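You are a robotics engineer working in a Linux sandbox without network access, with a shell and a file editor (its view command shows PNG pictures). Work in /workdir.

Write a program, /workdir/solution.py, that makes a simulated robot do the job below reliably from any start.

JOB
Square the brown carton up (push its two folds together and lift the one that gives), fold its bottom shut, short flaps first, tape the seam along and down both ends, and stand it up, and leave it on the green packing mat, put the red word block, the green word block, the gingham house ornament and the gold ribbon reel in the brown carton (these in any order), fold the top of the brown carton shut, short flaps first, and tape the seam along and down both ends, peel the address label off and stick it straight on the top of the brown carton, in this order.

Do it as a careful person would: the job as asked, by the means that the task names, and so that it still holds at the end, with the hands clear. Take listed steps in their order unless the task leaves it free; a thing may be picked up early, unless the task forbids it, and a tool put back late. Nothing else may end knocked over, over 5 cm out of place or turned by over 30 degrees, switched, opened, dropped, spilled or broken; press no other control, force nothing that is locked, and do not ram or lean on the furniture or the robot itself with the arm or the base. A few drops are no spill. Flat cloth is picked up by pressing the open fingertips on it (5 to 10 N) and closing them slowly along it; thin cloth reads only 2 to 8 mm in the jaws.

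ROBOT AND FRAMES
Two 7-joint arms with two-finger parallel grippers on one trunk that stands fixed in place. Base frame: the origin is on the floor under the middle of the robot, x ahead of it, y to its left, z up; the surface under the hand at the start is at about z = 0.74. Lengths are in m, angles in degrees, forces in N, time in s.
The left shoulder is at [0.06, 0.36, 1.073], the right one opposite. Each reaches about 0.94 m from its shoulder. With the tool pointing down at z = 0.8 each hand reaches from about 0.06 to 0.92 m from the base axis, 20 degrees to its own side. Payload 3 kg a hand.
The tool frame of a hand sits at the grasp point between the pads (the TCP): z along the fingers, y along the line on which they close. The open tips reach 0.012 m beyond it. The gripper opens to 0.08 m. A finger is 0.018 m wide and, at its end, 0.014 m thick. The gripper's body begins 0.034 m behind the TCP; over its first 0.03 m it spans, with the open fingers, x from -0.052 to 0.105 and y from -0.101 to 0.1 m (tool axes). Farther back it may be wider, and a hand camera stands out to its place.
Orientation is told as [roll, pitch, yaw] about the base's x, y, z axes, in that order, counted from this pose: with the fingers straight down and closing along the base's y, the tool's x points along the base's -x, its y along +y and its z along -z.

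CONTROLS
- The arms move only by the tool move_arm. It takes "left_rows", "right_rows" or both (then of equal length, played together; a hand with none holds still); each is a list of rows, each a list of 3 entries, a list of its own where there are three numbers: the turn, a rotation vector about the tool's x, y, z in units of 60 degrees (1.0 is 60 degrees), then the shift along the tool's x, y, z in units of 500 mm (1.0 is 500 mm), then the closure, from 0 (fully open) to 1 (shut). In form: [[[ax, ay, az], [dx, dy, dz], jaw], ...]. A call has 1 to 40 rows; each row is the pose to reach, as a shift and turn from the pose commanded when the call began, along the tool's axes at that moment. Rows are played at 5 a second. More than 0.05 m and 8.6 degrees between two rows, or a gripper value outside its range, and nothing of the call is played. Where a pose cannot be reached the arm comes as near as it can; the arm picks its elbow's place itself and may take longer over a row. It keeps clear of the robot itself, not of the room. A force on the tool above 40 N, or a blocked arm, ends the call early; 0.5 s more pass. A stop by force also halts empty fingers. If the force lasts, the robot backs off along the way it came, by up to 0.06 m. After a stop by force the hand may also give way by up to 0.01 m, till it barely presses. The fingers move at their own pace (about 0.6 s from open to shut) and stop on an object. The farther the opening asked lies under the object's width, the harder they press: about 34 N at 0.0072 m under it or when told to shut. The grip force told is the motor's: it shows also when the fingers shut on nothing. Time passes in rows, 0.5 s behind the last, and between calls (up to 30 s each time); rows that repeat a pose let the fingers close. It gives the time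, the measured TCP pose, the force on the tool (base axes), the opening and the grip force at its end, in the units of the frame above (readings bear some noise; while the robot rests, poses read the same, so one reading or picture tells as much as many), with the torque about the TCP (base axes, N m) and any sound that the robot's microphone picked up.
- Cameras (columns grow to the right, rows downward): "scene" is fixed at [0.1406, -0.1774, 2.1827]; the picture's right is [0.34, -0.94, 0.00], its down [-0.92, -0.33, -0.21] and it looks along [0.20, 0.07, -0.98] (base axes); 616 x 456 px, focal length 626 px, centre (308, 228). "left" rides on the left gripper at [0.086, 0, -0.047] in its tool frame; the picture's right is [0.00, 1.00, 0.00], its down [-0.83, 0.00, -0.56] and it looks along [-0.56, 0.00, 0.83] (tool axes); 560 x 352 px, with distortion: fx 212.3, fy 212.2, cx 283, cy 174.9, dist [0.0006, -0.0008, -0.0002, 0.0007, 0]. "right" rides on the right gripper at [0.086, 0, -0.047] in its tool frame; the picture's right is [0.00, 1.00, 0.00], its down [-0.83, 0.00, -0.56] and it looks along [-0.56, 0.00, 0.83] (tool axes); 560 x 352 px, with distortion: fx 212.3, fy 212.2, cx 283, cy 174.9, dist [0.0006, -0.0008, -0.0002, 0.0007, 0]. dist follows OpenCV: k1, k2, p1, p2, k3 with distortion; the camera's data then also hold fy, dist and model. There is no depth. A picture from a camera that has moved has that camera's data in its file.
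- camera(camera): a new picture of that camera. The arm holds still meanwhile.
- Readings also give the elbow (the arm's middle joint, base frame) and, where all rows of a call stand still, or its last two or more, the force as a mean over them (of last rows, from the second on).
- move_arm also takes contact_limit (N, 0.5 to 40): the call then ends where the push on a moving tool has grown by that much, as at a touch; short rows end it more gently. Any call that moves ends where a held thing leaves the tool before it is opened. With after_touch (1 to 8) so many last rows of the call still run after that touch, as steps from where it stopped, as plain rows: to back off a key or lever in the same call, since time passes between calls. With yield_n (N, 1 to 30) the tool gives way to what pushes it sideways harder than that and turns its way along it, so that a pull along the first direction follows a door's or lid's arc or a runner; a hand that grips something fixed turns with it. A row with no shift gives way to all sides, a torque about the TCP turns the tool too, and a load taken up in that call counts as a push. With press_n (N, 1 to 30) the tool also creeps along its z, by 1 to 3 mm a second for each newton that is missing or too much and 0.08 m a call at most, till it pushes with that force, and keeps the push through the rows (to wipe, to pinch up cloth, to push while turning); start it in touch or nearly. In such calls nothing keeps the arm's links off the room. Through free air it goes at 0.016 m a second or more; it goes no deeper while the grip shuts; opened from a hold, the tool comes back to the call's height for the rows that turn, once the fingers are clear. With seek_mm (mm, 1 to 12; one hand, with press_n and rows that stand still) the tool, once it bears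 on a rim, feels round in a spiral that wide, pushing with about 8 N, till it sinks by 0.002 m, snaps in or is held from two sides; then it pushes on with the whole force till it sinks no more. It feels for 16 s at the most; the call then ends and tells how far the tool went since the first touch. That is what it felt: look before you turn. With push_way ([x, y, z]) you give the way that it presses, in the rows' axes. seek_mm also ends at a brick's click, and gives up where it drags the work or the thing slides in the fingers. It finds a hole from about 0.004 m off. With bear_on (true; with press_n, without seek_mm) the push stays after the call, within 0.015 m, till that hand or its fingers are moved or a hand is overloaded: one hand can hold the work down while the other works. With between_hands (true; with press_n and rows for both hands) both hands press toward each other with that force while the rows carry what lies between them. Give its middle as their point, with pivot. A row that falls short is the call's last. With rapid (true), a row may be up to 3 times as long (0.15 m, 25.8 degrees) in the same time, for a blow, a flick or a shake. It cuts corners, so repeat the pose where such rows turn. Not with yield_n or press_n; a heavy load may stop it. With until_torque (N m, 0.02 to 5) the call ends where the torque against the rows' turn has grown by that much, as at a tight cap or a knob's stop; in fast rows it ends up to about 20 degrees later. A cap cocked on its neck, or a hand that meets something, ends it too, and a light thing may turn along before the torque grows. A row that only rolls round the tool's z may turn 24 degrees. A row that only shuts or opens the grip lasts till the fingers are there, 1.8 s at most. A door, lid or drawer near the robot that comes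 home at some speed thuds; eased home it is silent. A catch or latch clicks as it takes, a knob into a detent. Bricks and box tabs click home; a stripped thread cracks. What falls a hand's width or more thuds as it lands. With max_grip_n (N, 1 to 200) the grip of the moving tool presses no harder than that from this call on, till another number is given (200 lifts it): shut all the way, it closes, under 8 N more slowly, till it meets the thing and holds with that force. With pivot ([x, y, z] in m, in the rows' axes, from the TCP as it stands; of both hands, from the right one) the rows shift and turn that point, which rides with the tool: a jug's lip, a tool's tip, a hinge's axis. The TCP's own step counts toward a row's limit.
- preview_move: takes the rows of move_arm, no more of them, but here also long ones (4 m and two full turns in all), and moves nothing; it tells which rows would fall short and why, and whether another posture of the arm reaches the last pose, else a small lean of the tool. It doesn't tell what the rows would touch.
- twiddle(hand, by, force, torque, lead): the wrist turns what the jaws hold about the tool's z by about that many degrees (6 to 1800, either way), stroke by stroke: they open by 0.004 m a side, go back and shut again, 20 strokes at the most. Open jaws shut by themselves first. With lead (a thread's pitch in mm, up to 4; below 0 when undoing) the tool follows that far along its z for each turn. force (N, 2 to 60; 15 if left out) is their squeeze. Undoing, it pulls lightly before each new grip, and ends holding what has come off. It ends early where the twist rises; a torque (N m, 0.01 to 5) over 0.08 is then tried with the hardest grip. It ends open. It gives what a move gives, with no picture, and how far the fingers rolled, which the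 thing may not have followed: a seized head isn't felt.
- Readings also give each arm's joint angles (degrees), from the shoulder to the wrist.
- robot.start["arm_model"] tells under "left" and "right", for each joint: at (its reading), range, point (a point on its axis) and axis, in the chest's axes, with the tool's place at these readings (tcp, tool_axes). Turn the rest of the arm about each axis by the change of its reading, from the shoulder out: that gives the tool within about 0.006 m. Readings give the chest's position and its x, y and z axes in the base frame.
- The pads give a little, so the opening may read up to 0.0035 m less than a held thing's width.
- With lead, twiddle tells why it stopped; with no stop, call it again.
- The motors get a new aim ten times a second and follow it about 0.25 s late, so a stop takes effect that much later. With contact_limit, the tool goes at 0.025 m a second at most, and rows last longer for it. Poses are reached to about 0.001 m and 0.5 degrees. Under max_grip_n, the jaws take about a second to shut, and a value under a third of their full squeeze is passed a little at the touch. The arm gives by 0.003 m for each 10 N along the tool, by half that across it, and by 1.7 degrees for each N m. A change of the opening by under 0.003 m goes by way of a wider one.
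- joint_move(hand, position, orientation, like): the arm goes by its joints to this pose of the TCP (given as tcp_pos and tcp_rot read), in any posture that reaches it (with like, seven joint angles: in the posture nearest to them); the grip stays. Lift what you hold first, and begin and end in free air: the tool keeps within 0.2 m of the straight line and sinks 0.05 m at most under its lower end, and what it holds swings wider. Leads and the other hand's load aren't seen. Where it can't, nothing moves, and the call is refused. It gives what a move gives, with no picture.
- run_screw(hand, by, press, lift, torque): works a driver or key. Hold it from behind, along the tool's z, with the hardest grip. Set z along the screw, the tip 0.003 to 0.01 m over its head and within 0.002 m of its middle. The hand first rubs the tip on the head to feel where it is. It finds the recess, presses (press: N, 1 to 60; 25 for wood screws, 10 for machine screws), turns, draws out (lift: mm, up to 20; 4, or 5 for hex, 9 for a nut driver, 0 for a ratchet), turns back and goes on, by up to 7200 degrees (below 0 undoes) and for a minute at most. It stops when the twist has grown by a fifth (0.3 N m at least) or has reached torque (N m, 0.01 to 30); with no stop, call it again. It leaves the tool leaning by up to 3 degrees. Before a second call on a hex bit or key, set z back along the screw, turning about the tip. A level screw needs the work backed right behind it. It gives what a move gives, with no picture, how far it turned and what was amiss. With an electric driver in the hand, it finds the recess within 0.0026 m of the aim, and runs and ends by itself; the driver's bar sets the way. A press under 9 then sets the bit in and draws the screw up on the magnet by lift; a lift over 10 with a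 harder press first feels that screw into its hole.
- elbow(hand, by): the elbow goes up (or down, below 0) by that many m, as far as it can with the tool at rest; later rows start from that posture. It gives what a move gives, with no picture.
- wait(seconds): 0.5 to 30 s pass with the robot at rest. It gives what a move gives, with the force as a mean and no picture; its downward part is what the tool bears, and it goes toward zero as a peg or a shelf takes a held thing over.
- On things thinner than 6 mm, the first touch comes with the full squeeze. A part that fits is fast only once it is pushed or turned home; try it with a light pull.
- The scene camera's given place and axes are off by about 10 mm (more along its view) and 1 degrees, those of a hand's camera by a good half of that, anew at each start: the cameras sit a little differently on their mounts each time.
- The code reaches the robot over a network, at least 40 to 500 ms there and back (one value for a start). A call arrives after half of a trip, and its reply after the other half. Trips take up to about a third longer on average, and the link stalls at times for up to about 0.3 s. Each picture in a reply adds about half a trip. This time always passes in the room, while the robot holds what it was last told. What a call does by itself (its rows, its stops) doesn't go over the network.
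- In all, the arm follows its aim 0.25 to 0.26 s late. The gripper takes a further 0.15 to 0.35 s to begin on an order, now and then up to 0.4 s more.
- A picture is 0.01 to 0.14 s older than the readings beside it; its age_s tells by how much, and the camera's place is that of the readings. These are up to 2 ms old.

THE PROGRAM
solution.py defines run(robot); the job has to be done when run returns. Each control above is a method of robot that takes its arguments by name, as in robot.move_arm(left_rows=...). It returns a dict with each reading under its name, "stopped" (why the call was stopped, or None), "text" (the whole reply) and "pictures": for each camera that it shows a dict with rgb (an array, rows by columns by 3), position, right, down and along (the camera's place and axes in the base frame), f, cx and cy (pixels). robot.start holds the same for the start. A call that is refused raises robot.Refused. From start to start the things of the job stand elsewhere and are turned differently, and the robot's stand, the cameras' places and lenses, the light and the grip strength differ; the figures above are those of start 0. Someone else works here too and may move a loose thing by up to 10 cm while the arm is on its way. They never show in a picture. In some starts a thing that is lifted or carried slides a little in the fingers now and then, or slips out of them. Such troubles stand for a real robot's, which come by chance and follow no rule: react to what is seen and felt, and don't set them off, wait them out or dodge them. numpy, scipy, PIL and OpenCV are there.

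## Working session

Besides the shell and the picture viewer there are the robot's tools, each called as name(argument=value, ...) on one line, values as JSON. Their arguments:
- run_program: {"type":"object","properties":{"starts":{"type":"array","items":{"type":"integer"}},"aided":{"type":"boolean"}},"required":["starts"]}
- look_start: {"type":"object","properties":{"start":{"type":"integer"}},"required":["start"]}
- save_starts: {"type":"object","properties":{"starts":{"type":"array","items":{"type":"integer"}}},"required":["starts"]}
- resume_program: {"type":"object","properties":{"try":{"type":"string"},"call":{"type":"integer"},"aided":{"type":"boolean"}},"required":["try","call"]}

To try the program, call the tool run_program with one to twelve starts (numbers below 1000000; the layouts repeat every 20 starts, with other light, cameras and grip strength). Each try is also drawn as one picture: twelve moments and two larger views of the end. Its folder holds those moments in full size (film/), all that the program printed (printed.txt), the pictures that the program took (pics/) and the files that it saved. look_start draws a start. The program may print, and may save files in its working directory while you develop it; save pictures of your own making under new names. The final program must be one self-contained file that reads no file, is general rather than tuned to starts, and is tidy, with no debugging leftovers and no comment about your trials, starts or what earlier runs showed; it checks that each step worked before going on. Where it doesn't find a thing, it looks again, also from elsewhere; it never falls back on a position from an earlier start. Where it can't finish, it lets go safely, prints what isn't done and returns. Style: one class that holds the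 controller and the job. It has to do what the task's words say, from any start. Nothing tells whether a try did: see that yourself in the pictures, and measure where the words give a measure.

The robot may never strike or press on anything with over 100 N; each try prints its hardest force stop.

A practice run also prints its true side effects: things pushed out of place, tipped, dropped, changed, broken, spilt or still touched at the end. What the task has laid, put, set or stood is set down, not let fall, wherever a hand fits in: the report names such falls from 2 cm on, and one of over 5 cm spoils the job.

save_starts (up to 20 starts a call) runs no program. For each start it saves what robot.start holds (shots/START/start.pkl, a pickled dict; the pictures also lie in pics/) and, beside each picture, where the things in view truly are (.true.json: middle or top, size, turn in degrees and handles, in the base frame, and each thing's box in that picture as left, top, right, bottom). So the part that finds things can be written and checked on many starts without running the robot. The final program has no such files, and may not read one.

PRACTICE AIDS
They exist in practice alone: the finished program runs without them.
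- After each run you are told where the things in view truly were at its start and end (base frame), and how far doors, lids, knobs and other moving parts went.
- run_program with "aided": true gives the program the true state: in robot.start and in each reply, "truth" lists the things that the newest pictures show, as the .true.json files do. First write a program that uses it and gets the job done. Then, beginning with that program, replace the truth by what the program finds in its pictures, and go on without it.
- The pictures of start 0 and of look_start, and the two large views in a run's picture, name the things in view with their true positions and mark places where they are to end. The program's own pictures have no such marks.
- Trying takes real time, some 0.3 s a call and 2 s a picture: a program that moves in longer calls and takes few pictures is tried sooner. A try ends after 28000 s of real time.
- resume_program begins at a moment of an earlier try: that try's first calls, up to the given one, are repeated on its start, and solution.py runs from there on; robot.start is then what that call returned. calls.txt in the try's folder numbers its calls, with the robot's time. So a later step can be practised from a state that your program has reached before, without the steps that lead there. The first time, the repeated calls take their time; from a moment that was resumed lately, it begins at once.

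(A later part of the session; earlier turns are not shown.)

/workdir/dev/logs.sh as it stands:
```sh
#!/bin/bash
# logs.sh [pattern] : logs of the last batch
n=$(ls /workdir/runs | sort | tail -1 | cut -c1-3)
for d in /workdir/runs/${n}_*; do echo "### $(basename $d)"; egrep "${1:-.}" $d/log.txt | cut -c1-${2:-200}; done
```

```bash
cd /workdir; dev/logs.sh . 100 | paste - - -
```

```text
### 072_start121	#1 16.500 16.700	#1 END t=2
### 072_start130	#1 18.000 20.200	#1 END t=2
### 072_start131	#1 22.400 23.700	#1 END t=2
### 072_start138	#1 32.500 31.800	#1 END t=3
### 072_start47	#1 28.300 29.200	#1 END t=2
### 072_start51	#1 27.800 29.600	#1 END t=2
```

```bash
cd /workdir; wc -l src/*.py; cat src/p0*.py src/p1*.py
```

```text
  255 src/p0.py
  157 src/p1.py
  287 src/p2.py
  151 src/p3.py
  141 src/p4.py
  152 src/p5.py
  124 src/p6.py
   96 src/p7.py
   91 src/p8.py
    4 src/p9.py
 1458 total
"""Set up a flat carton, pack it, tape it shut and label it, with two arms."""
import contextlib
import itertools

import cv2
import numpy as np
from scipy import ndimage, optimize
from scipy.spatial.transform import Rotation

X, Y, Z = np.eye(3)
HANDS = ('left', 'right')
SIDE = {'left': -1, 'right': 1}
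DOWN = np.diag([-1.0, 1.0, -1.0])
TABLE = 0.74

# The hand camera's place in the tool frame, and the axes (right, down, along)
# of the part of its picture that the fingers leave free.
LENS = np.array([0.086, 0.0, -0.047])
LENS_AXES = np.array([[0, 1, 0], [-0.914, 0, -0.407], [-0.407, 0, 0.914]]).T

# The carton: half its length and width over the walls, and its parts.
HALF_L, HALF_W = 0.1125, 0.078
FLAP, BOARD = 0.074, 0.003
LONG_HINGE, SHORT_HINGE = 0.051, 0.047
FLAT_L, FLAT_W, SLOT = 0.37, 0.248, 0.15
FLOOR = TABLE + 0.0075
LYING, UPENDED, UPRIGHT = TABLE + 0.078, TABLE + 0.126, TABLE + 0.0525  # heights of its centre
OPEN_END, SHUT_END = 0.125, 0.0525  # from its centre to an end
LONG, SHORT = True, False

# Where the hands squeeze its end walls: across and up from their middles, and the hands' pitch and tilts.
PLAIN_HOLD = (0, 0.033, 0, (15, 15))
ROLL_HOLDS = ((-0.028, 0.05, -25, (38, 38)), (0.05, 0.025, 62, (38, 36)), (0.025, 0.053, 60, (38, 27)))

MAT = [(-0.16, -0.2), (0.16, -0.2), (0.16, 0.2), (-0.16, 0.2)]
HOUSE = [(-0.034, -0.025), (0.01, -0.025), (0.034, 0), (0.01, 0.025), (-0.034, 0.025)]
LABEL = [(-0.045, -0.03), (0.045, -0.03), (0.045, 0.03), (-0.045, 0.03)]
LABEL_HEIGHT = TABLE + 0.075

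# The tape gun, in its own frame: the origin on the handle, x toward the nose, y toward the roll.
ROLLER = np.array([0.236, -0.0305, 0.0])
GUN_GRIP, GUN_TILT, GUN_HEIGHT = 0.0525, 17, TABLE + 0.029

# Joint angles from which the arms can roll the carton away from the robot or toward it.
ROLL_POSTURES = {90: {'left': [8, 15, 27, 137, 79, 26, -129], 'right': [4, 7, -6, 146, 60, 48, -140]},
                 -90: {'left': [12, 30, 15, 105, 50, 85, -66], 'right': [-3, 28, 0, 106, 33, 103, -86]}}

# The right arm's joint angles for taping, with its elbow out of the left hand's way.
TAPING_POSTURE = [-28, 33, 46, 92, 48, 95, 35]

# The things to pack: length, width and height.
ITEMS = {
    'red word block': (0.085, 0.04, 0.036),
    'green word block': (0.085, 0.04, 0.036),
    'gingham house ornament': (0.068, 0.05, 0.022),
    'gold ribbon reel': (0.054, 0.054, 0.028),
}

# Where each goes in the carton, in this order. The hand has little room in there, and comes
# with its camera away from the robot (0) or toward it (180). Seen from that side: along, across,
# height over the floor, the thing's roll and yaw, and the hand's pitch.
SLOTS = {
    'red word block': (180, -0.027, 0.003, 0.013, -18, 0, 28),
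    'green word block': (0, -0.022, 0.003, 0.014, -10, 14, 24),
    'gingham house ornament': (0, 0.003, 0.003, 0.04, 0, 0, 16),
    'gold ribbon reel': (0, 0.0, 0.003, 0.062, 0, 0, 8),
}

# Each thing as rounded boxes in its own frame:
# x, y, half length, half width, radius, height.
SHAPES = {name: [(0, 0, a / 2, b / 2, 0, c)] for name, (a, b, c) in ITEMS.items()}
SHAPES['gold ribbon reel'] = [(0, 0, 0, 0, 0.027, 0.028)]
SHAPES['label feeder'] = [(0.038, 0, 0.059, 0.06, 0, 0.075), (0, 0, 0.045, 0.03, 0, 0.076)]
SHAPES['tape gun'] = [(0.005, 0, 0.06, 0.012, 0, 0.045), (0.155, -0.02, 0.095, 0.027, 0, 0.058),
                      (0.12, 0.026, 0, 0, 0.052, 0.058)]
SHAPES['open carton'] = [(0, 0, HALF_L + 0.055, HALF_W, 0, 0.153), (0, 0, HALF_L, HALF_W + 0.055, 0, 0.157)]

# Points on the outside of a hand, in the tool frame, without the fingers.
HAND_HULL = np.array(
    [(x, y, z) for x, z in ((-0.025, -0.036), (0.025, -0.036), (-0.025, -0.1)) for y in np.linspace(-0.102, 0.102, 9)]
    + [(x, y, z) for x, z in ((-0.052, -0.04), (-0.052, -0.08), (0.05, -0.06), (0.075, -0.045),
                              (0.103, -0.035), (0.113, -0.06)) for y in (-0.02, 0.02)])


class Trouble(Exception):
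    """A step did not work and the job cannot go on."""


def vec(*parts):
    return np.array(parts, float)


def unit(v):
    return np.asarray(v, float) / np.linalg.norm(v)


def cos(deg):
    return np.cos(np.radians(deg))


def sin(deg):
    return np.sin(np.radians(deg))


def heading(deg):
    return vec(cos(deg), sin(deg), 0)


def bearing(v):
    return np.degrees(np.arctan2(v[1], v[0]))


def wrap(deg, period=360):
    return (deg + period / 2) % period - period / 2


def level(p, z=0.0):
    return vec(p[0], p[1], z)


def turn(axis, deg):
    return Rotation.from_rotvec(unit(axis) * np.radians(deg)).as_matrix()


def axes(z, x):
    """The tool's axes with the fingers along z and the camera's side toward x."""
    z = unit(z)
    x = unit(x - z * (x @ z))
    return np.column_stack([x, np.cross(z, x), z])


def leaning(inward, tilt, camera=-1):
    """The hand leans back from `inward`; its camera is outside (-1) or inside (1)."""
    return axes(inward * sin(tilt) - Z * cos(tilt), camera * inward)


def tip_edge(R, toward):
    """From the TCP to the edge of the fingertips that lies farthest `toward`."""
    return R @ vec(0.009 * np.clip(8 * (R[:, 0] @ toward), -1, 1), 0, 0.012)


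def view_pose(eye, target, right):
    """The tool's pose at which its camera looks from `eye` at `target`."""
    along = unit(target - eye)
    right = unit(right - along * (right @ along))
    camera = np.column_stack([right, np.cross(along, right), along])
    R = Rotation.from_matrix(camera @ LENS_AXES.T).as_matrix()
    return eye - R @ LENS, R


def hand_points(p, R, jaw):
    gap = 0.04 * (1 - jaw)
    fingers = [(x, side * (gap + y), z) for x in (-0.009, 0.009) for side in (-1, 1)
               for y, z in ((0, 0.012), (0.014, 0.012), (0.02, -0.01), (0.026, -0.03))]
    return p + np.vstack([HAND_HULL, fingers]) @ R.T


def clearance(points, things):
    """The least distance of the points (last axis but one) from the things."""
    least = np.full(points.shape[:-1], 1.0)
    for name, (place, yaw) in things.items():
        a, b = (points - place) @ heading(yaw), (points - place) @ heading(yaw + 90)
        for x, y, half_x, half_y, radius, height in SHAPES[name]:
            dx, dy = abs(a - x) - half_x, abs(b - y) - half_y
            aside = np.hypot(np.maximum(dx, 0), np.maximum(dy, 0)) + np.minimum(np.maximum(dx, dy), 0)
            least = np.minimum(least, np.maximum(aside - radius, points[..., 2] - TABLE - height))
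    return least.min(axis=-1)


def ramp(value, low, high):
    return np.clip((value - low) / (high - low), 0, 1)


def blur(image, sigma):
    return cv2.GaussianBlur(image, (0, 0), sigma)


def box(x0, x1, y0, y1):
    return [(x0, y0), (x1, y0), (x1, y1), (x0, y1)]


def ring(radius, x=0.0, y=0.0):
    return [(x + radius * cos(a), y + radius * sin(a)) for a in range(0, 360, 15)]


def along_rims(polygons, spacing):
    """Points spread along the sides of closed polygons, and the sides' direction at each."""
    starts = polygons.reshape(-1, 3)
    sides = np.roll(polygons, -1, axis=-2).reshape(-1, 3) - starts
    lengths = np.linalg.norm(sides, axis=1)
    counts = np.maximum(np.round(lengths / spacing), 1).astype(int)
    side = np.repeat(np.arange(len(sides)), counts)
    share = (np.arange(len(side)) - (np.cumsum(counts) - counts)[side] + 0.5) / counts[side]
    return starts[side] + sides[side] * share[:, None], (sides / lengths[:, None])[side]


def project(view, points):
    """The picture's columns and rows of the points."""
    local = (points - view['eye']).astype(np.float32) @ view['axes'].astype(np.float32)
    depth = np.maximum(local[..., 2], 0.01)
    return view['cx'] + view['f'] * local[..., 0] / depth, view['cy'] + view['fy'] * local[..., 1] / depth


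def sample(view, cue, points, sigma=0.0):
    """One of a view's maps at the points; 0 outside the picture."""
    if (cue, sigma) not in view:
        view[cue, sigma] = blur(view[cue], sigma) if sigma else view[cue]
    columns, rows = (np.atleast_2d(part).astype(np.float32) for part in project(view, points))
    return cv2.remap(view[cue, sigma], columns, rows, cv2.INTER_LINEAR).reshape(points.shape[:-1])


def unhidden(eye, points, faces):
    """Which points none of the rectangular faces hides from the eye."""
    corner, a, b = faces[:, 0], faces[:, 1] - faces[:, 0], faces[:, 3] - faces[:, 0]
    normal = np.cross(a, b)
    bases = np.linalg.inv(np.stack([a, b, normal / np.linalg.norm(normal, axis=1, keepdims=True)], axis=1))
    near, far = (eye - corner)[:, None] @ bases, (points - corner[:, None]) @ bases
    behind = (near[..., 2] * far[..., 2] < 0) & (abs(far[..., 2]) > 0.004)
    spots = near + (far - near) * near[..., 2:] / (near[..., 2:] - far[..., 2:] + 1e-12)
    return ~(behind & (abs(spots[..., :2] - 0.5) < 0.505).all(axis=2)).any(axis=0)


def reframed(view, source, target):
    """The view as it would be if the camera had moved along with a pose from `source` to `target`."""
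    T = target[1] @ source[1].T
    return {**view, 'eye': target[0] + T @ (view['eye'] - source[0]), 'axes': T @ view['axes']}


# A probe is (cue, points, weights): it scores the weighted sum of that map of a view at the points.

def area(cue, points, weight):
    return [(cue, points, np.full(len(points), weight / max(len(points), 1)))]


def contrast(cue, points, outward, gap, weight):
    return area(cue, points - gap * outward, weight) + area(cue, points + gap * outward, -weight)


def edges(view, points, ways, weight):
    (u0, v0), (u1, v1) = project(view, points), project(view, points + 0.002 * ways)
    angle = 2 * np.arctan2(u1 - u0, v0 - v1)
    weight /= max(len(points), 1)
    return [('edge cos', points, weight * np.cos(angle)), ('edge sin', points, weight * np.sin(angle))]


def outline(view, place, yaw, shape, top, spacing, foot=None):
    """Points on a prism's outline, its direction there and the way out of it.

    Given a `foot`, the sides that face the camera count as part of the prism.
    """
    points, ways = along_rims(np.array([level(p, top) for p in shape]) @ turn(Z, yaw).T + level(place), spacing)
    outward = np.cross(ways, Z)
    if foot is not None:
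        points[((view['eye'] - points) * outward).sum(axis=1) > 0, 2] = foot
    return points, ways, outward
class Packer:
    """The controller of the two arms, and the job."""

    def __init__(self, robot):
        self.robot = robot
        self.read = dict(robot.start)
        self.aim = {hand: self.pose(hand) for hand in HANDS}
        self.jaw = {hand: 0.0 for hand in HANDS}
        self.sounds = ''
        self.mount = {hand: np.zeros(6) for hand in HANDS}
        self.things = {}
        self.mat = self.gun_home = self.gun_posture = self.gun_weight = self.carried = None
        # The carton: its centre, the way of its length (from the left hand to the right), the angles by
        # which the flaps of the working end are folded in, and the distance of the other end.
        self.centre = self.u = None
        self.flaps = {(long, hand): 0 for long in (LONG, SHORT) for hand in HANDS}
        self.depth = OPEN_END

    # ------------------------------------------------------------ controller

    def call(self, control, **args):
        reply = getattr(self.robot, control)(**args)
        self.read.update(reply)
        self.sounds += ' '.join(line for line in reply['text'].split('\n') if 'heard' in line)
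        return reply

    def pose(self, hand):
        R = Rotation.from_euler('xyz', self.read[hand + '_tcp_rot'], degrees=True).as_matrix()
        return vec(*self.read[hand + '_tcp_pos']), R @ DOWN

    def force(self, hand):
        """The mean force on the tool over the still rows that ended the last call."""
        return vec(*self.read[hand + '_mean force'])

    def move(self, left=None, right=None, speed=0.22, spin=40, still=0, **options):
        """Takes the hands through waypoints (position, axes[, jaw]), both in step."""
        paths = {hand: [path] if isinstance(path, tuple) else list(path)
                 for hand, path in zip(HANDS, (left, right)) if path is not None}
        rows = {hand: [] for hand in paths}
        last = {hand: (*self.aim[hand], self.jaw[hand]) for hand in paths}
        for points in zip(*paths.values()):
            goal = {hand: (*point, last[hand][2])[:3] for hand, point in zip(paths, points)}
            twist = {h: Rotation.from_matrix(last[h][1].T @ goal[h][1]).as_rotvec() for h in paths}
            seconds = max(max(np.linalg.norm(goal[h][0] - last[h][0]) / speed,
                              np.degrees(np.linalg.norm(twist[h])) / spin) for h in paths)
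            count = max(1, int(np.ceil(5 * seconds - 1e-6)))
            for hand in paths:
                (p, R, _), (q, _, jaw) = last[hand], goal[hand]
                rows[hand] += [(p + (q - p) * k, R @ Rotation.from_rotvec(twist[hand] * k).as_matrix(), jaw)
                               for k in np.arange(1, count + 1) / count]
            last = goal
        for hand in paths:
            rows[hand] += rows[hand][-1:] * still
        total = len(rows[hand])
        for part in np.array_split(np.arange(total), -(-total // 40)):
            reply = self.play({hand: [rows[hand][i] for i in part] for hand in paths}, options)
            if reply['stopped']:
                break
        return reply

    def play(self, rows, options):
        args = {}
        for hand, poses in rows.items():
            p0, R0 = self.aim[hand]
            args[hand + '_rows'] = [
                [(Rotation.from_matrix(R0.T @ R).as_rotvec(degrees=True) / 60).tolist(),
                 (R0.T @ (p - p0) / 0.5).tolist(), float(jaw)] for p, R, jaw in poses]
        reply = self.call('move_arm', **args, **options)
        short = 'out of reach' in reply['text']
        for hand, poses in rows.items():
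            self.aim[hand], self.jaw[hand] = poses[-1][:2], poses[-1][2]
            if reply['stopped'] or short or 'press_n' in options:
                p, R = self.pose(hand)
                give = R.T @ vec(*reply[hand + '_contact_force']) * vec(0.00015, 0.00015, 0.0003)
                self.aim[hand] = p - R @ give, R
        if short:
            raise Trouble('a pose is out of reach')
        if reply['stopped'] and 'contact_limit' not in options:
            raise Trouble('a move was stopped: ' + reply['stopped'])
        return reply

    def move_one(self, hand, path, **options):
        return self.move(**{hand: path}, **options)

    def move_both(self, place, steps, **options):
        """Takes each hand through place(hand, *step) for all steps."""
        return self.move(*([place(hand, *step) for step in steps] for hand in HANDS), **options)

    def shifted(self, hand, by):
        p, R = self.aim[hand]
        return p + by, R

    def grip(self, hand, jaw, **options):
        self.move_one(hand, (*self.aim[hand], jaw), still=2, **options)
        return self.read[hand + '_grip_width']

    def joint_move(self, hand, pose, like=None):
        """Goes by the joints into the posture nearest to `like`; tells whether there is a way."""
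        p, R = pose[:2]
        rpy = Rotation.from_matrix(R @ DOWN).as_euler('xyz', degrees=True)
        if like is None:
            azimuth = bearing(p - 0.21 * R[:, 2] - vec(0.06, -0.36 * SIDE[hand], 0))
            yaw = wrap(bearing(-R[:, 0]) - 50 * SIDE[hand]) + 50 * SIDE[hand]
            like = [SIDE[hand] * azimuth, 15, 0, 125, 0, 50, SIDE[hand] * (azimuth - yaw)]
        try:
            reply = self.call('joint_move', hand=hand, position=p.tolist(), orientation=rpy.tolist(),
                              like=[float(q) for q in like])
        except self.robot.Refused:
            return False
        self.aim[hand] = self.pose(hand) if reply['stopped'] else (p, R)
        if reply['stopped']:
            raise Trouble('a move was stopped: ' + reply['stopped'])
        return True

    def swing(self, hand, pose, like=None):
        """Goes through free air to a pose, by a detour if there is no direct way."""
        start, goal = self.aim[hand][0], pose[0]
        halfway = level((start + goal) / 2, max(start[2], goal[2], self.free_height()) + 0.06)
        for detour in (None, (halfway, DOWN), (halfway - SIDE[hand] * 0.12 * Y + 0.06 * Z, DOWN)):
            if (not detour or self.joint_move(hand, detour)) and self.joint_move(hand, pose, like):
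                return
        raise Trouble('the %s arm finds no way' % hand)

    def free_height(self):
        """The height at which a hand passes over all that is on the table."""
        return (TABLE + 0.05 if self.centre is None else self.centre[2]) + 0.185

    def rise(self, *hands):
        """Lifts the hands to the free height, draws each to its own side and opens the empty ones."""
        paths = {}
        for hand in hands:
            p, R = self.aim[hand]
            p = level(p, max(p[2], self.free_height()))
            paths[hand] = [(p, R), (p - SIDE[hand] * 0.05 * Y, R, float(self.jaw[hand] == 1))]
        self.move(**paths)

    def hover(self, place, step, postures=None):
        """Swings both hands to over place(hand, *step), well apart, and takes them there."""
        goal = {hand: place(hand, *step) for hand in HANDS}
        over = {hand: (level(p, max(p[2], self.free_height())), R, jaw) for hand, (p, R, jaw) in goal.items()}
        for hand in sorted(HANDS, key=lambda h: SIDE[h] * (goal[h][0] - self.aim[h][0])[1]):
            p, R, _ = over[hand]
            self.swing(hand, (p - SIDE[hand] * 0.06 * Y, R), postures and postures[hand])
        self.move(**{hand: [over[hand], goal[hand]] for hand in HANDS})

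    def lower(self, place, steps):
        """Takes both hands down beside the carton, feeling for anything in the way."""
        if self.move_both(place, steps, contact_limit=9)['stopped']:
            raise Trouble('something is in the way of the hands')

    def rest_pose(self, hand):
        return vec(0.45, self.mat[1] + (0.42 if hand == 'left' else -0.36), 1.08), DOWN

    def park(self, hand):
        if np.linalg.norm(self.aim[hand][0] - self.rest_pose(hand)[0]) > 0.01:
            self.swing(hand, self.rest_pose(hand))
```

```bash
cd /workdir; cat src/p5*.py src/p8*.py src/p9*.py; cat dev/d.py dev/y6.py
```

```text
    # ---------------------------------------------------------------- taping

    @staticmethod
    def gun_grasp(place, yaw):
        """The right hand's pose on the handle of the gun as it lies."""
        return level(place + heading(yaw) * GUN_GRIP, GUN_HEIGHT), leaning(heading(yaw), GUN_TILT)

    def gun_pose(self, along, up, lean, across=0.0):
        """The right hand's pose with the roller's axle at this place over the carton's top.

        The gun travels along u, handle first; `lean` is its slope from the upright.
        """
        nose, side = -Z * cos(lean) - self.u * sin(lean), np.cross(Z, self.u)
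        gun = np.column_stack([nose, np.cross(side, nose), side])
        roller = self.centre + self.u * along + side * across + Z * (LONG_HINGE + BOARD / 2 + up)
        return roller - gun @ (ROLLER - X * GUN_GRIP), gun @ leaning(X, GUN_TILT)

    def holder_pose(self, along, angle=90, up=0.0):
        """The left hand's pose with a fingertip on each long flap, the flaps folded in by `angle`.

        The fingers stand aslant across the seam, so that the hand can lean away from the other arm.
        """
        w = np.cross(Z, self.u)
        finger = w * (HALF_W - BOARD / 2 - 0.058 * sin(angle)) + self.u * (0.02 if along > 0 else 0)
        tilt = np.interp(angle, [50, 85], [18, 30]) if along > 0 else 20
        R = leaning(unit(np.cross(Z, finger)) * np.sign(along), tilt, -np.sign(along))
        tips = self.centre + self.u * along + Z * (LONG_HINGE + BOARD / 2 + 0.058 * cos(angle) + up)
        return tips - tip_edge(R, -Z), R, max(1 - np.linalg.norm(finger) / 0.04, 0)

    def has_gun(self):
        return self.jaw['right'] == 1 and 0.012 < self.read['right_grip_width'] < 0.03

    def take_gun(self):
        """Comes down behind the handle and slides up to it, till its tail rests against the hand."""
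        self.park('left')
        self.find('tape gun', self.things['tape gun'][0])
        p, R = self.gun_grasp(*self.things['tape gun'])
        self.swing('right', (p + 0.25 * Z, R))
        self.move(right=(p + 0.13 * Z, R, 0.0))
        p, R = self.follow('tape gun', 'right', (p, R))
        ahead = heading(self.things['tape gun'][1])
        self.move(right=(p - 0.016 * ahead + 0.05 * Z, R, 0.3), speed=0.15)
        if self.move(right=(p - 0.016 * ahead, R), contact_limit=6)['stopped']:
            raise Trouble('something is in the way of the hand')
        self.move(right=(p + 0.002 * ahead, R), speed=0.02)
        self.grip('right', 1.0, max_grip_n=200)
        if not self.has_gun():
            raise Trouble('the tape gun is not in the hand')
        self.gun_home = self.gun_home or self.things['tape gun']
        self.move(right=(p + 0.035 * Z, R), speed=0.02)
        self.gun_posture = self.read['right_joint angles']
        self.swing('right', (p + 0.33 * Z, R))

    def return_gun(self, aside=False):
        """Lays the gun down where it was taken from, or for the time being farther from the mat."""
        place, yaw = self.gun_home
        if aside:
            place = vec(place[0], min(place[1] - 0.03, self.mat[1] - 0.37), 0)
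        p, R = self.gun_grasp(place, yaw)
        self.move(right=(p + 0.33 * Z, R))
        self.swing('right', self.aim['right'])
        self.swing('right', (p + 0.035 * Z, R), self.gun_posture)
        if not self.has_gun():
            raise Trouble('the tape gun has slipped out of the hand')
        self.move(right=(p, R), speed=0.02)
        self.grip('right', 0.3)
        self.things['tape gun'], self.gun_home = (place, yaw), self.gun_home if aside else None
        self.move(right=(p + 0.07 * Z, R), speed=0.1)
        self.rise('right')

    def hold_down(self, along):
        self.move(left=self.holder_pose(along, 90, -0.001), speed=0.03)
        self.move(left=self.aim['left'], still=7, press_n=15, bear_on=True,
                  push_way=(self.aim['left'][1].T @ -Z).tolist())

    def run_roller(self, pose, normal, gain, offset, stations, push):
        """Presses the roller on a face and rolls it through the stations; returns the last offset.

        pose(station, offset) is the hand's pose, with the offset counted along the face's normal.
        """
        self.move(right=pose(stations[0], offset), speed=0.05, still=3)
        first, self.sounds = offset, ''
        for station in stations:
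            for _ in range(16):
                if not self.has_gun():
                    raise Trouble('the tape gun has slipped out of the hand')
                offset -= np.clip((push - (self.force('right') - self.gun_weight) @ normal) * gain, -0.002, 0.002)
                if abs(first - offset) > 0.03:
                    raise Trouble('the tape roller does not find the carton')
                self.move(right=pose(station, offset), speed=0.03, spin=15, still=4)
                if (self.force('right') - self.gun_weight) @ normal > push - 1:
                    break
        if 'rip' not in self.sounds:
            raise Trouble('the tape does not run')
        return offset

    def tape_seam(self):
        """Tapes up one end, along the seam and down the other, with the left hand holding the flaps."""
        u, w = self.u, np.cross(Z, self.u)
        p, R, jaw = self.holder_pose(0.072, 44, 0.045)
        self.swing('left', (p - 0.17 * w + 0.03 * Z, R))
        self.move(right=[self.gun_pose(0.1, 0.09, 35), self.gun_pose(-0.155, 0.12, 30)])
        self.swing('right', self.aim['right'], TAPING_POSTURE)
        self.move(right=[self.gun_pose(-0.16, 0.02, 12), self.gun_pose(-0.15, -0.02, 3)], still=8)
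        self.gun_weight = self.force('right')

        self.move(left=[(p - 0.07 * w, R, jaw), (p, R), self.holder_pose(0.072, 44, 0.012)], speed=0.12)
        self.move(left=[self.holder_pose(0.072, angle) for angle in range(44, 90, 7)], speed=0.02)
        self.hold_down(0.072)

        self.move(right=self.gun_pose(-0.145, -0.047, 3), speed=0.1)
        out = self.run_roller(lambda up, out: self.gun_pose(-out, up, 3), -u, 0.001, 0.134,
                              np.linspace(-0.047, -0.008, 5), 5.5)
        self.move(right=[self.gun_pose(-out - 0.011, -0.008, 3), self.gun_pose(-out - 0.011, 0.02, 3),
                         self.gun_pose(-0.106, 0.022, 3)], speed=0.05)

        def on_top(along, up):
            return self.gun_pose(along, up, np.interp(along, [-0.106, -0.05, -0.01, 0.1], [3, -22, -22, 55]))
        up = self.run_roller(on_top, Z, 0.0003, 0.02, np.linspace(-0.106, -0.01, 9), 7)
        self.move(left=self.holder_pose(0.072, 90, 0.02), speed=0.04)
        p, R, _ = self.holder_pose(0.072, 90, 0.05)
        self.move(left=[(p, R), (p - 0.2 * w + 0.05 * Z, R)], speed=0.15)
        self.run_roller(on_top, Z, 0.0003, up, np.linspace(-0.01, 0.106, 13), 7)

        p, R, jaw = self.holder_pose(-0.05, 90, 0.06)
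        self.move(left=[(p - 0.15 * w + 0.05 * Z, R, jaw), (p, R), self.holder_pose(-0.05, 90, 0.012)], speed=0.15)
        self.hold_down(-0.05)
        self.move(right=[self.gun_pose(0.106, 0.022, 55), self.gun_pose(0.134, 0.02, 65),
                         self.gun_pose(0.134, -0.008, 68)], speed=0.05, spin=15)
        out = self.run_roller(lambda up, out: self.gun_pose(out, up, 68), u, 0.0004, 0.132,
                              np.linspace(-0.008, -0.047, 5), 6)
        self.move(right=self.gun_pose(out + 0.11, -0.04, 68), speed=0.05)
        self.move(right=self.gun_pose(out + 0.1, 0.1, 50, 0.05), speed=0.1)
        self.move(left=self.holder_pose(-0.05, 90, 0.03), speed=0.05)
        self.rise('left')

    def shows_tape(self, views):
        """Whether the seam has the tape's colour; gloss may wash it out in some of the views."""
        seam = self.centre + SHUT_END * Z + np.outer(np.linspace(-0.1, 0.1, 9), self.u)
        strips = seam + np.outer([0, -0.05, 0.05], np.cross(Z, self.u))[:, None]
        shades = np.array([sample(view, 'orange', strips, 1.5) for view in views])
        return ((shades[:, 0] - shades[:, 1:].max(axis=1)).max(axis=0) > 0.15).mean() > 0.6

    def tape(self):
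        self.take_gun()
        self.tape_seam()
        self.park('left')
        self.return_gun()
        self.flaps.update({(LONG, hand): 90 for hand in HANDS})
        views = self.find_carton()
        if not (self.shows_tape(views) or self.shows_tape(views + self.look_at(self.centre + 0.05 * Z, 1))):
            raise Trouble('the seam is not taped')

    # --------------------------------------------------------------- the job

    def turn_bottom_up(self):
        if self.centre[2] == LYING:
            self.roll_over(ROLL_HOLDS[0], 90, vec(0.49, -0.14, UPENDED))

    def stand_up(self):
        if self.centre[2] == UPENDED:
            self.roll_over(ROLL_HOLDS[1], -90, vec(0.49, -0.14, LYING))
        if self.centre[2] == LYING:
            self.roll_over(ROLL_HOLDS[2], -90, self.packing_spot())

    def open_top(self):
        self.spread(LONG)
        self.spread(SHORT)

    def put_on_mat(self):
        wish = vec(np.clip(self.mat[0], 0.5, 0.53), np.clip(-0.16, *(self.mat[1] + (-0.04, 0.04))), UPRIGHT)
        self.carry(self.spot(wish, -90, [(UPRIGHT, PLAIN_HOLD, 0)], (0.02, 0.02)), -90)
        if (abs(self.centre - self.mat)[:2] + (HALF_W, HALF_L) > MAT[2]).any():
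            raise Trouble('the carton is not on the mat')

    def retreat(self):
        """Takes the hands clear of what they touch."""
        for hand in HANDS:
            with contextlib.suppress(Trouble):
                if self.jaw[hand] == 1 and not (self.has_gun() if hand == 'right' else self.carried):
                    self.grip(hand, 0.4)
            with contextlib.suppress(Trouble):
                self.move_one(hand, self.shifted(hand, 0.02 * Z - 0.01 * self.aim[hand][1][:, 2]), speed=0.04)
        with contextlib.suppress(Trouble):
            self.rise(*HANDS)

    def put_back(self):
        """Sets down what the hands hold, where it came from."""
        if self.has_gun():
            self.move(right=self.shifted('right', 0.1 * Z))
            self.park('left')
            self.return_gun()
        if self.carried:
            self.set_down(self.carried)

    def persist(self, step, *args):
        """Does a step; where it goes wrong, clears the hands, looks afresh and tries again."""
        for tries in range(1, 6):
            try:
                if tries > 1:
                    self.retreat()
                    if step != self.label:
                        self.put_back()
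                    if self.centre is not None and step != self.square_up:
                        span = 96 if step in (self.fold_shut, self.tape, self.open_top) else 0
                        self.find_carton(span, span, self.look_at(self.centre + 0.05 * Z))
                return step(*args)
            except Trouble as trouble:
                if tries == 5:
                    raise
                print('Trying again, because %s.' % trouble)

    def steps(self):
        return [('find the things', self.survey),
                ('square the carton up', self.square_up),
                ('turn it bottom up', self.turn_bottom_up),
                ('fold its bottom shut', self.fold_shut),
                ('tape its bottom', self.tape),
                ('stand it up', self.stand_up),
                ('open its top', self.open_top),
                *(('put the %s in' % name, self.pack, name) for name in SLOTS),
                ('fold its top shut', self.fold_shut),
                ('tape its top', self.tape),
                ('leave it on the mat', self.put_on_mat),
                ('stick the label on', self.label),
                ('press the label down', self.press_label)]

    def work(self):
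        steps = self.steps()
        try:
            while steps:
                self.persist(*steps[0][1:])
                steps.pop(0)
            for hand in HANDS:
                self.park(hand)
            print('The job is done.')
        except (Trouble, self.robot.Refused) as trouble:
            print('Stopped, because %s. Not done: %s.' % (trouble, ', '.join(step[0] for step in steps)))
            try:
                self.retreat()
                self.put_back()
            except (Trouble, self.robot.Refused) as trouble:
                print('The hands are not clear, because %s.' % trouble)


def run(robot):
    Packer(robot).work()


import json, os, sys, traceback, pickle
def fmt(x):
    if isinstance(x,np.ndarray): return np.array2string(x,precision=3,suppress_small=True,separator=',').replace(' ','')
    return '%.3f'%x if isinstance(x,float) else str(x)
class Dev(Packer):
    def __init__(s,robot):
        s.f=open('log.txt','a'); s.n=0; s.T={}; s.now={}; s.tf=open('truth.jsonl','a'); s.npic=0; s.quiet=None
        s.note(robot.start)
        if 'left_tcp_pos' not in robot.start:
            r=robot.wait(seconds=0.5); s.n+=1; s.note(r); robot.start=r
        super().__init__(robot)
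        r=s.read
        s.jaw={h:(0.0 if r[h+'_grip_width']>0.078 else 1.0 if r[h+'_grip_force']>1 else float(np.clip(1-r[h+'_grip_width']/0.08,0,1))) for h in HANDS}
    def log(s,*a): s.f.write('#%d '%s.n+' '.join(fmt(x) for x in a)+'\n'); s.f.flush()
    def note(s,r):
        tr=r.get('truth')
        if tr is not None:
            if isinstance(tr,dict): tr=tr.get('things',tr)
            s.now={t['name']:t for t in tr}; s.T.update(s.now)
            s.tf.write(json.dumps({'n':s.n,'t':r.get('t'),'truth':tr})+'\n'); s.tf.flush()
    def call(s,control,**a):
        s.n+=1
        r=super().call(control,**a); s.note(r)
        keys=('t:','left_','right_','chest','left joints','right joints','stops so far')
        ex=[l for l in r['text'].split('\n') if l and not l.startswith(keys)] if control!='camera' else []
        if s.quiet is not None and control=='move_arm':
            s.quiet.append('%d'%round(np.linalg.norm(s.force('right')-s.gun_weight))+'r'*('rip' in r['text'])+'S'*('snap' in r['text'])); ex=[l for l in ex if 'heard' not in l]
        if ex and not (r['stopped'] and 'contact_limit' in a and 'heard' not in r['text']): s.log(' !','|'.join(ex)[:200])
        if control=='camera':
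            for c,P in r['pictures'].items():
                if c==a['camera']:
                    name='p%03d_%s'%(s.n,c); cv2.imwrite(name+'.png',P['rgb'][:,:,::-1])
                    d={k:(v.tolist() if isinstance(v,np.ndarray) else v) for k,v in P.items() if k!='rgb'}
                    if c!='scene': p,R=s.pose(c); d.update(jaw=s.jaw[c],tcp=p.tolist(),R=R.tolist(),mount=s.mount[c].tolist(),width=s.read[c+'_grip_width'])
                    d['truth']=s.T; json.dump(d,open(name+'.json','w'))
        return r
    def q(s,h): return np.round(s.read[h+'_joint angles']).astype(int)
    def hinges(s): return ' '.join('%s=%d'%(''.join(w[0] for w in k.split()[2:]),t['now']) for k,t in sorted(s.now.items()) if 'now' in t and (t['now'] or 'wall' in k))
    def st(s,tag=''):
        s.call('wait',seconds=0.5); s.log(tag,'t=%d'%s.read['t'],'L',s.force('left').round(1),'R',s.force('right').round(1),s.hinges())
    def pic(s,c): return s.call('camera',camera=c)['pictures'][c]
    def dump(s,key='carton'):
        for k,t in sorted(s.now.items()):
            if key in k and 'leaflet' not in k: s.log('  ',k.replace('brown carton ',''),*[vec(*t[q]) if isinstance(t[q],list) else t[q] for q in ('centre','pivot','top','now','yaw','tilt') if q in t])
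    def true_things(s):
        T=s.T
        for k in ITEMS:
            if k in T: s.things[k]=(level(T[k]['centre']),T[k]['yaw']+90*('house' in k))
        if 'address label' in T and (T['address label']['tilt']<9 and T['address label']['centre'][2]<0.82): s.things['label feeder']=(level(T['address label']['centre']),T['address label']['yaw']+90)
        for k in T:
            if k.endswith('tape gun'): s.things['tape gun']=(level(T[k]['handles'][0]),T[k]['yaw'])
        if 'green packing mat' in T: s.mat=level(T['green packing mat']['top'])
def guarded(robot,fn,cls=None):
    d=(cls or Dev)(robot)
    try: fn(d)
    except Exception as e:
        d.log('EXC',repr(e)[:300],[ (f.name,f.lineno) for f in traceback.extract_tb(e.__traceback__)][-5:],d.q('left'),d.q('right'))
    d.log('END t=%d'%d.read['t'])
class Aided(Dev):
    """vision in control; errors against the truth are logged; assist replaces bad results"""
    assist=False
    def tflat(d):
        t=d.T['brown carton inside']; u=heading(t['yaw']); v=np.cross(Z,u)
        return level(t['top'])+0.044*v+u*(FLAT_L/2-0.11),t['yaw']
    def tthing(d,k):
        old,m=d.things,d.mat; d.things={}; d.true_things(); r=d.things.get(k); d.things,d.mat=old,m; return r
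    def tcarton(d):
        N={k.replace('brown carton ',''):t for k,t in d.now.items() if k.startswith('brown carton ') and 'flap' in k}
        yaw=bearing(d.u); z=d.centre[2]
        ax=[vec(*t['axis']) for k,t in N.items() if k.split()[0] in('front','back')]
        if not ax: return None
        u=unit(level(sum(a*np.sign(a@heading(yaw)) for a in ax))); w=np.cross(Z,u); cs=[]
        for k,t in N.items():
            p=level(t['pivot']); s=k.split()[0]
            if s in('left','right'): c=p+u*0.1115*(1 if s=='left' else -1)
            elif z==LYING: c=p
            else: c=p-w*0.0765*(1 if (s=='back')==(z==UPENDED) else -1)
            if z==LYING: c=c+w*(0.051 if s in('front','back') else 0.047)*(1 if 'bottom' in k else -1)
            cs.append(c)
        end='bottom' if z==UPENDED else 'top'; f={}
        for key,s in zip(d.flaps,(('front','back') if z==UPENDED else ('back','front'))+('left','right')):
            t=d.T.get('brown carton %s %s flap'%(s,end)); f[key]=t['now'] if t else d.flaps[key]
        return level(np.mean(cs,0),z),u,f
    def persist(d,step,*a):
        d.log('==',step.__name__,*a,'t=%d'%d.read['t']); 
        def wrapped(*a):
            try: return step(*a)
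            except Trouble as e:
                d.log('TROUBLE',str(e)[:150],[(f.name,f.lineno) for f in traceback.extract_tb(e.__traceback__)][1:-1][-3:],d.q('left'),d.q('right'),d.hinges()); raise
        class W:
            def __call__(s,*a): return wrapped(*a)
            def __eq__(s,o): return step==o
            def __ne__(s,o): return step!=o
        super().persist(W(),*a); d.save(step.__name__)
    def save(d,tag):
        pickle.dump({k:getattr(d,k) for k in STATE},open('state_%03d_%s.pkl'%(d.n,tag),'wb'))
    def fit(d,*a,**k):
        d.last=super().fit(*a,**k); return d.last
    def calibrate(d,*a):
        r=super().calibrate(*a); t=d.T.get('green packing mat'); d.cal=('cal %.2f'%(r*1000),t and ((d.mat-level(t['top']))*1000)[:2].round(1),d.mat); return r
    def survey(d):
        try: super().survey()
        finally: d.log(*getattr(d,'cal',()))
    def match(d,name,views,near,reach):
        ok=super().match(name,views,near,reach); p,y,s=d.last; t=d.tthing(name)
        e=t and vec(*((p-t[0])*1000)[:2],0 if 'reel' in name else wrap(y-t[1],180))
        if not ok or not t or len(views)==1 or abs(e).max()>5: d.log(' ',name.split()[-1 if 'word' not in name else 0],ok,'%.2f'%s,p[:2],'%d'%y,'err',e.round(0) if t else None)
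        return ok
    def find_flat(d):
        m,y=super().find_flat(); t=d.tflat() if d.T else (m,y); d.log('  flat %.2f'%d.last[2],m[:2],'%d'%y,'err',((m-t[0])*1000)[:2].round(1),'%.1f'%wrap(y-t[1])); return m,y
    def fit_carton(d,*a):
        r=super().fit_carton(*a); d.sc.append('%.2f'%r[0]); return r
    def joint_move(d,h,pose,like=None):
        ok=super().joint_move(h,pose,like)
        if not ok: d.log('  REFUSED',h,d.q(h),pose[0],like,d.q('right'))
        return ok
    def shows_tape(d,v):
        ok=super().shows_tape(v); d.log('  taped',ok); return ok
    def find_carton(d,*a):
        d.sc=[]; views=None; c0,u0,f0=d.centre,d.u,dict(d.flaps); n0=d.n; err=None
        try: views=super().find_carton(*a)
        except Trouble as e: err=e
        t=d.tcarton() if d.now else None
        pickle.dump(dict(centre=c0,u=u0,flaps=f0,depth=d.depth,spans=a[:2],true=t,n=(n0,d.n),jaw=dict(d.jaw)),open('look_%03d.pkl'%n0,'wb'))
        o=['  carton',*d.sc,d.centre[:2],'%d'%bearing(d.u),'moved',((d.centre-c0)*1000)[:2].round(0),[int(v) for v in d.flaps.values()]]
        if t:
            e=(d.centre-t[0])*1000; o+=['err',e[:2].round(1),'%.1f'%wrap(bearing(d.u)-bearing(t[1])),[int(v) for v in t[2].values()],'w%d'%d.T.get('brown carton back wall',{'now':0})['now']]
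            if d.assist: d.centre,d.u,d.flaps=t; err=None
        d.log(*o)
        if err: raise err
        return views
    def run_roller(d,pose,normal,*a):
        n=d.n; d.quiet=[]
        try: o=super().run_roller(pose,normal,*a)
        finally: q=d.quiet; d.quiet=None; d.log('  roller',n,' '.join(q),d.read['right_grip_width'],d.rel('red tape gun','right'))
        return o
    def rel(d,name,hand):
        t=d.now.get(name)
        if not t: return None
        p,R=d.pose(hand); return (R.T@(vec(*t['centre'])-p)*1000).round(0),t.get('tilt')
    def check_hold(d,name):
        d.log('  hold',d.read['left_grip_width'],*(d.rel(name,'left') or ())); d.held=name; super().check_hold(name)
    def set_down(d,*a):
        try: super().set_down(*a)
        finally:
            t=d.T.get(d.held)
            if t: c=vec(*t['centre'])-level(d.centre,FLOOR); d.log('  set',(vec(c@d.u,c@np.cross(Z,d.u),c[2])*1000).round(0),t['yaw'],t['tilt'])
    def label_offset(d):
        try: r=super().label_offset(); d.log('  offset',(r[0]*1000).round(1),Rotation.from_matrix(r[1]).as_rotvec(degrees=True).round(1)); return r
        finally: d.log('  in hand %.2f'%d.last[2],d.rel('address label','left'))
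    def label_on_top(d):
        r=super().label_on_top(); t=d.T.get('address label'); d.log('  label %.2f'%d.last[2],r and (r[0]-d.centre,'%.1f'%wrap(r[1]-bearing(d.u))),t and (vec(*t['centre'])-d.centre,t['yaw'],t['tilt'],t['foot_top_z'])); return r
STATE=('mount','things','mat','centre','u','flaps','depth','gun_home')
def resume(d,state,first):
    for k,v in state.items(): setattr(d,k,v)
    steps=d.steps(); k=[i for i,s in enumerate(steps) if first in s[0]][0]; d.steps=lambda: steps[k:]
def job(d): d.work()
def run(robot): guarded(robot,job,Aided)
```

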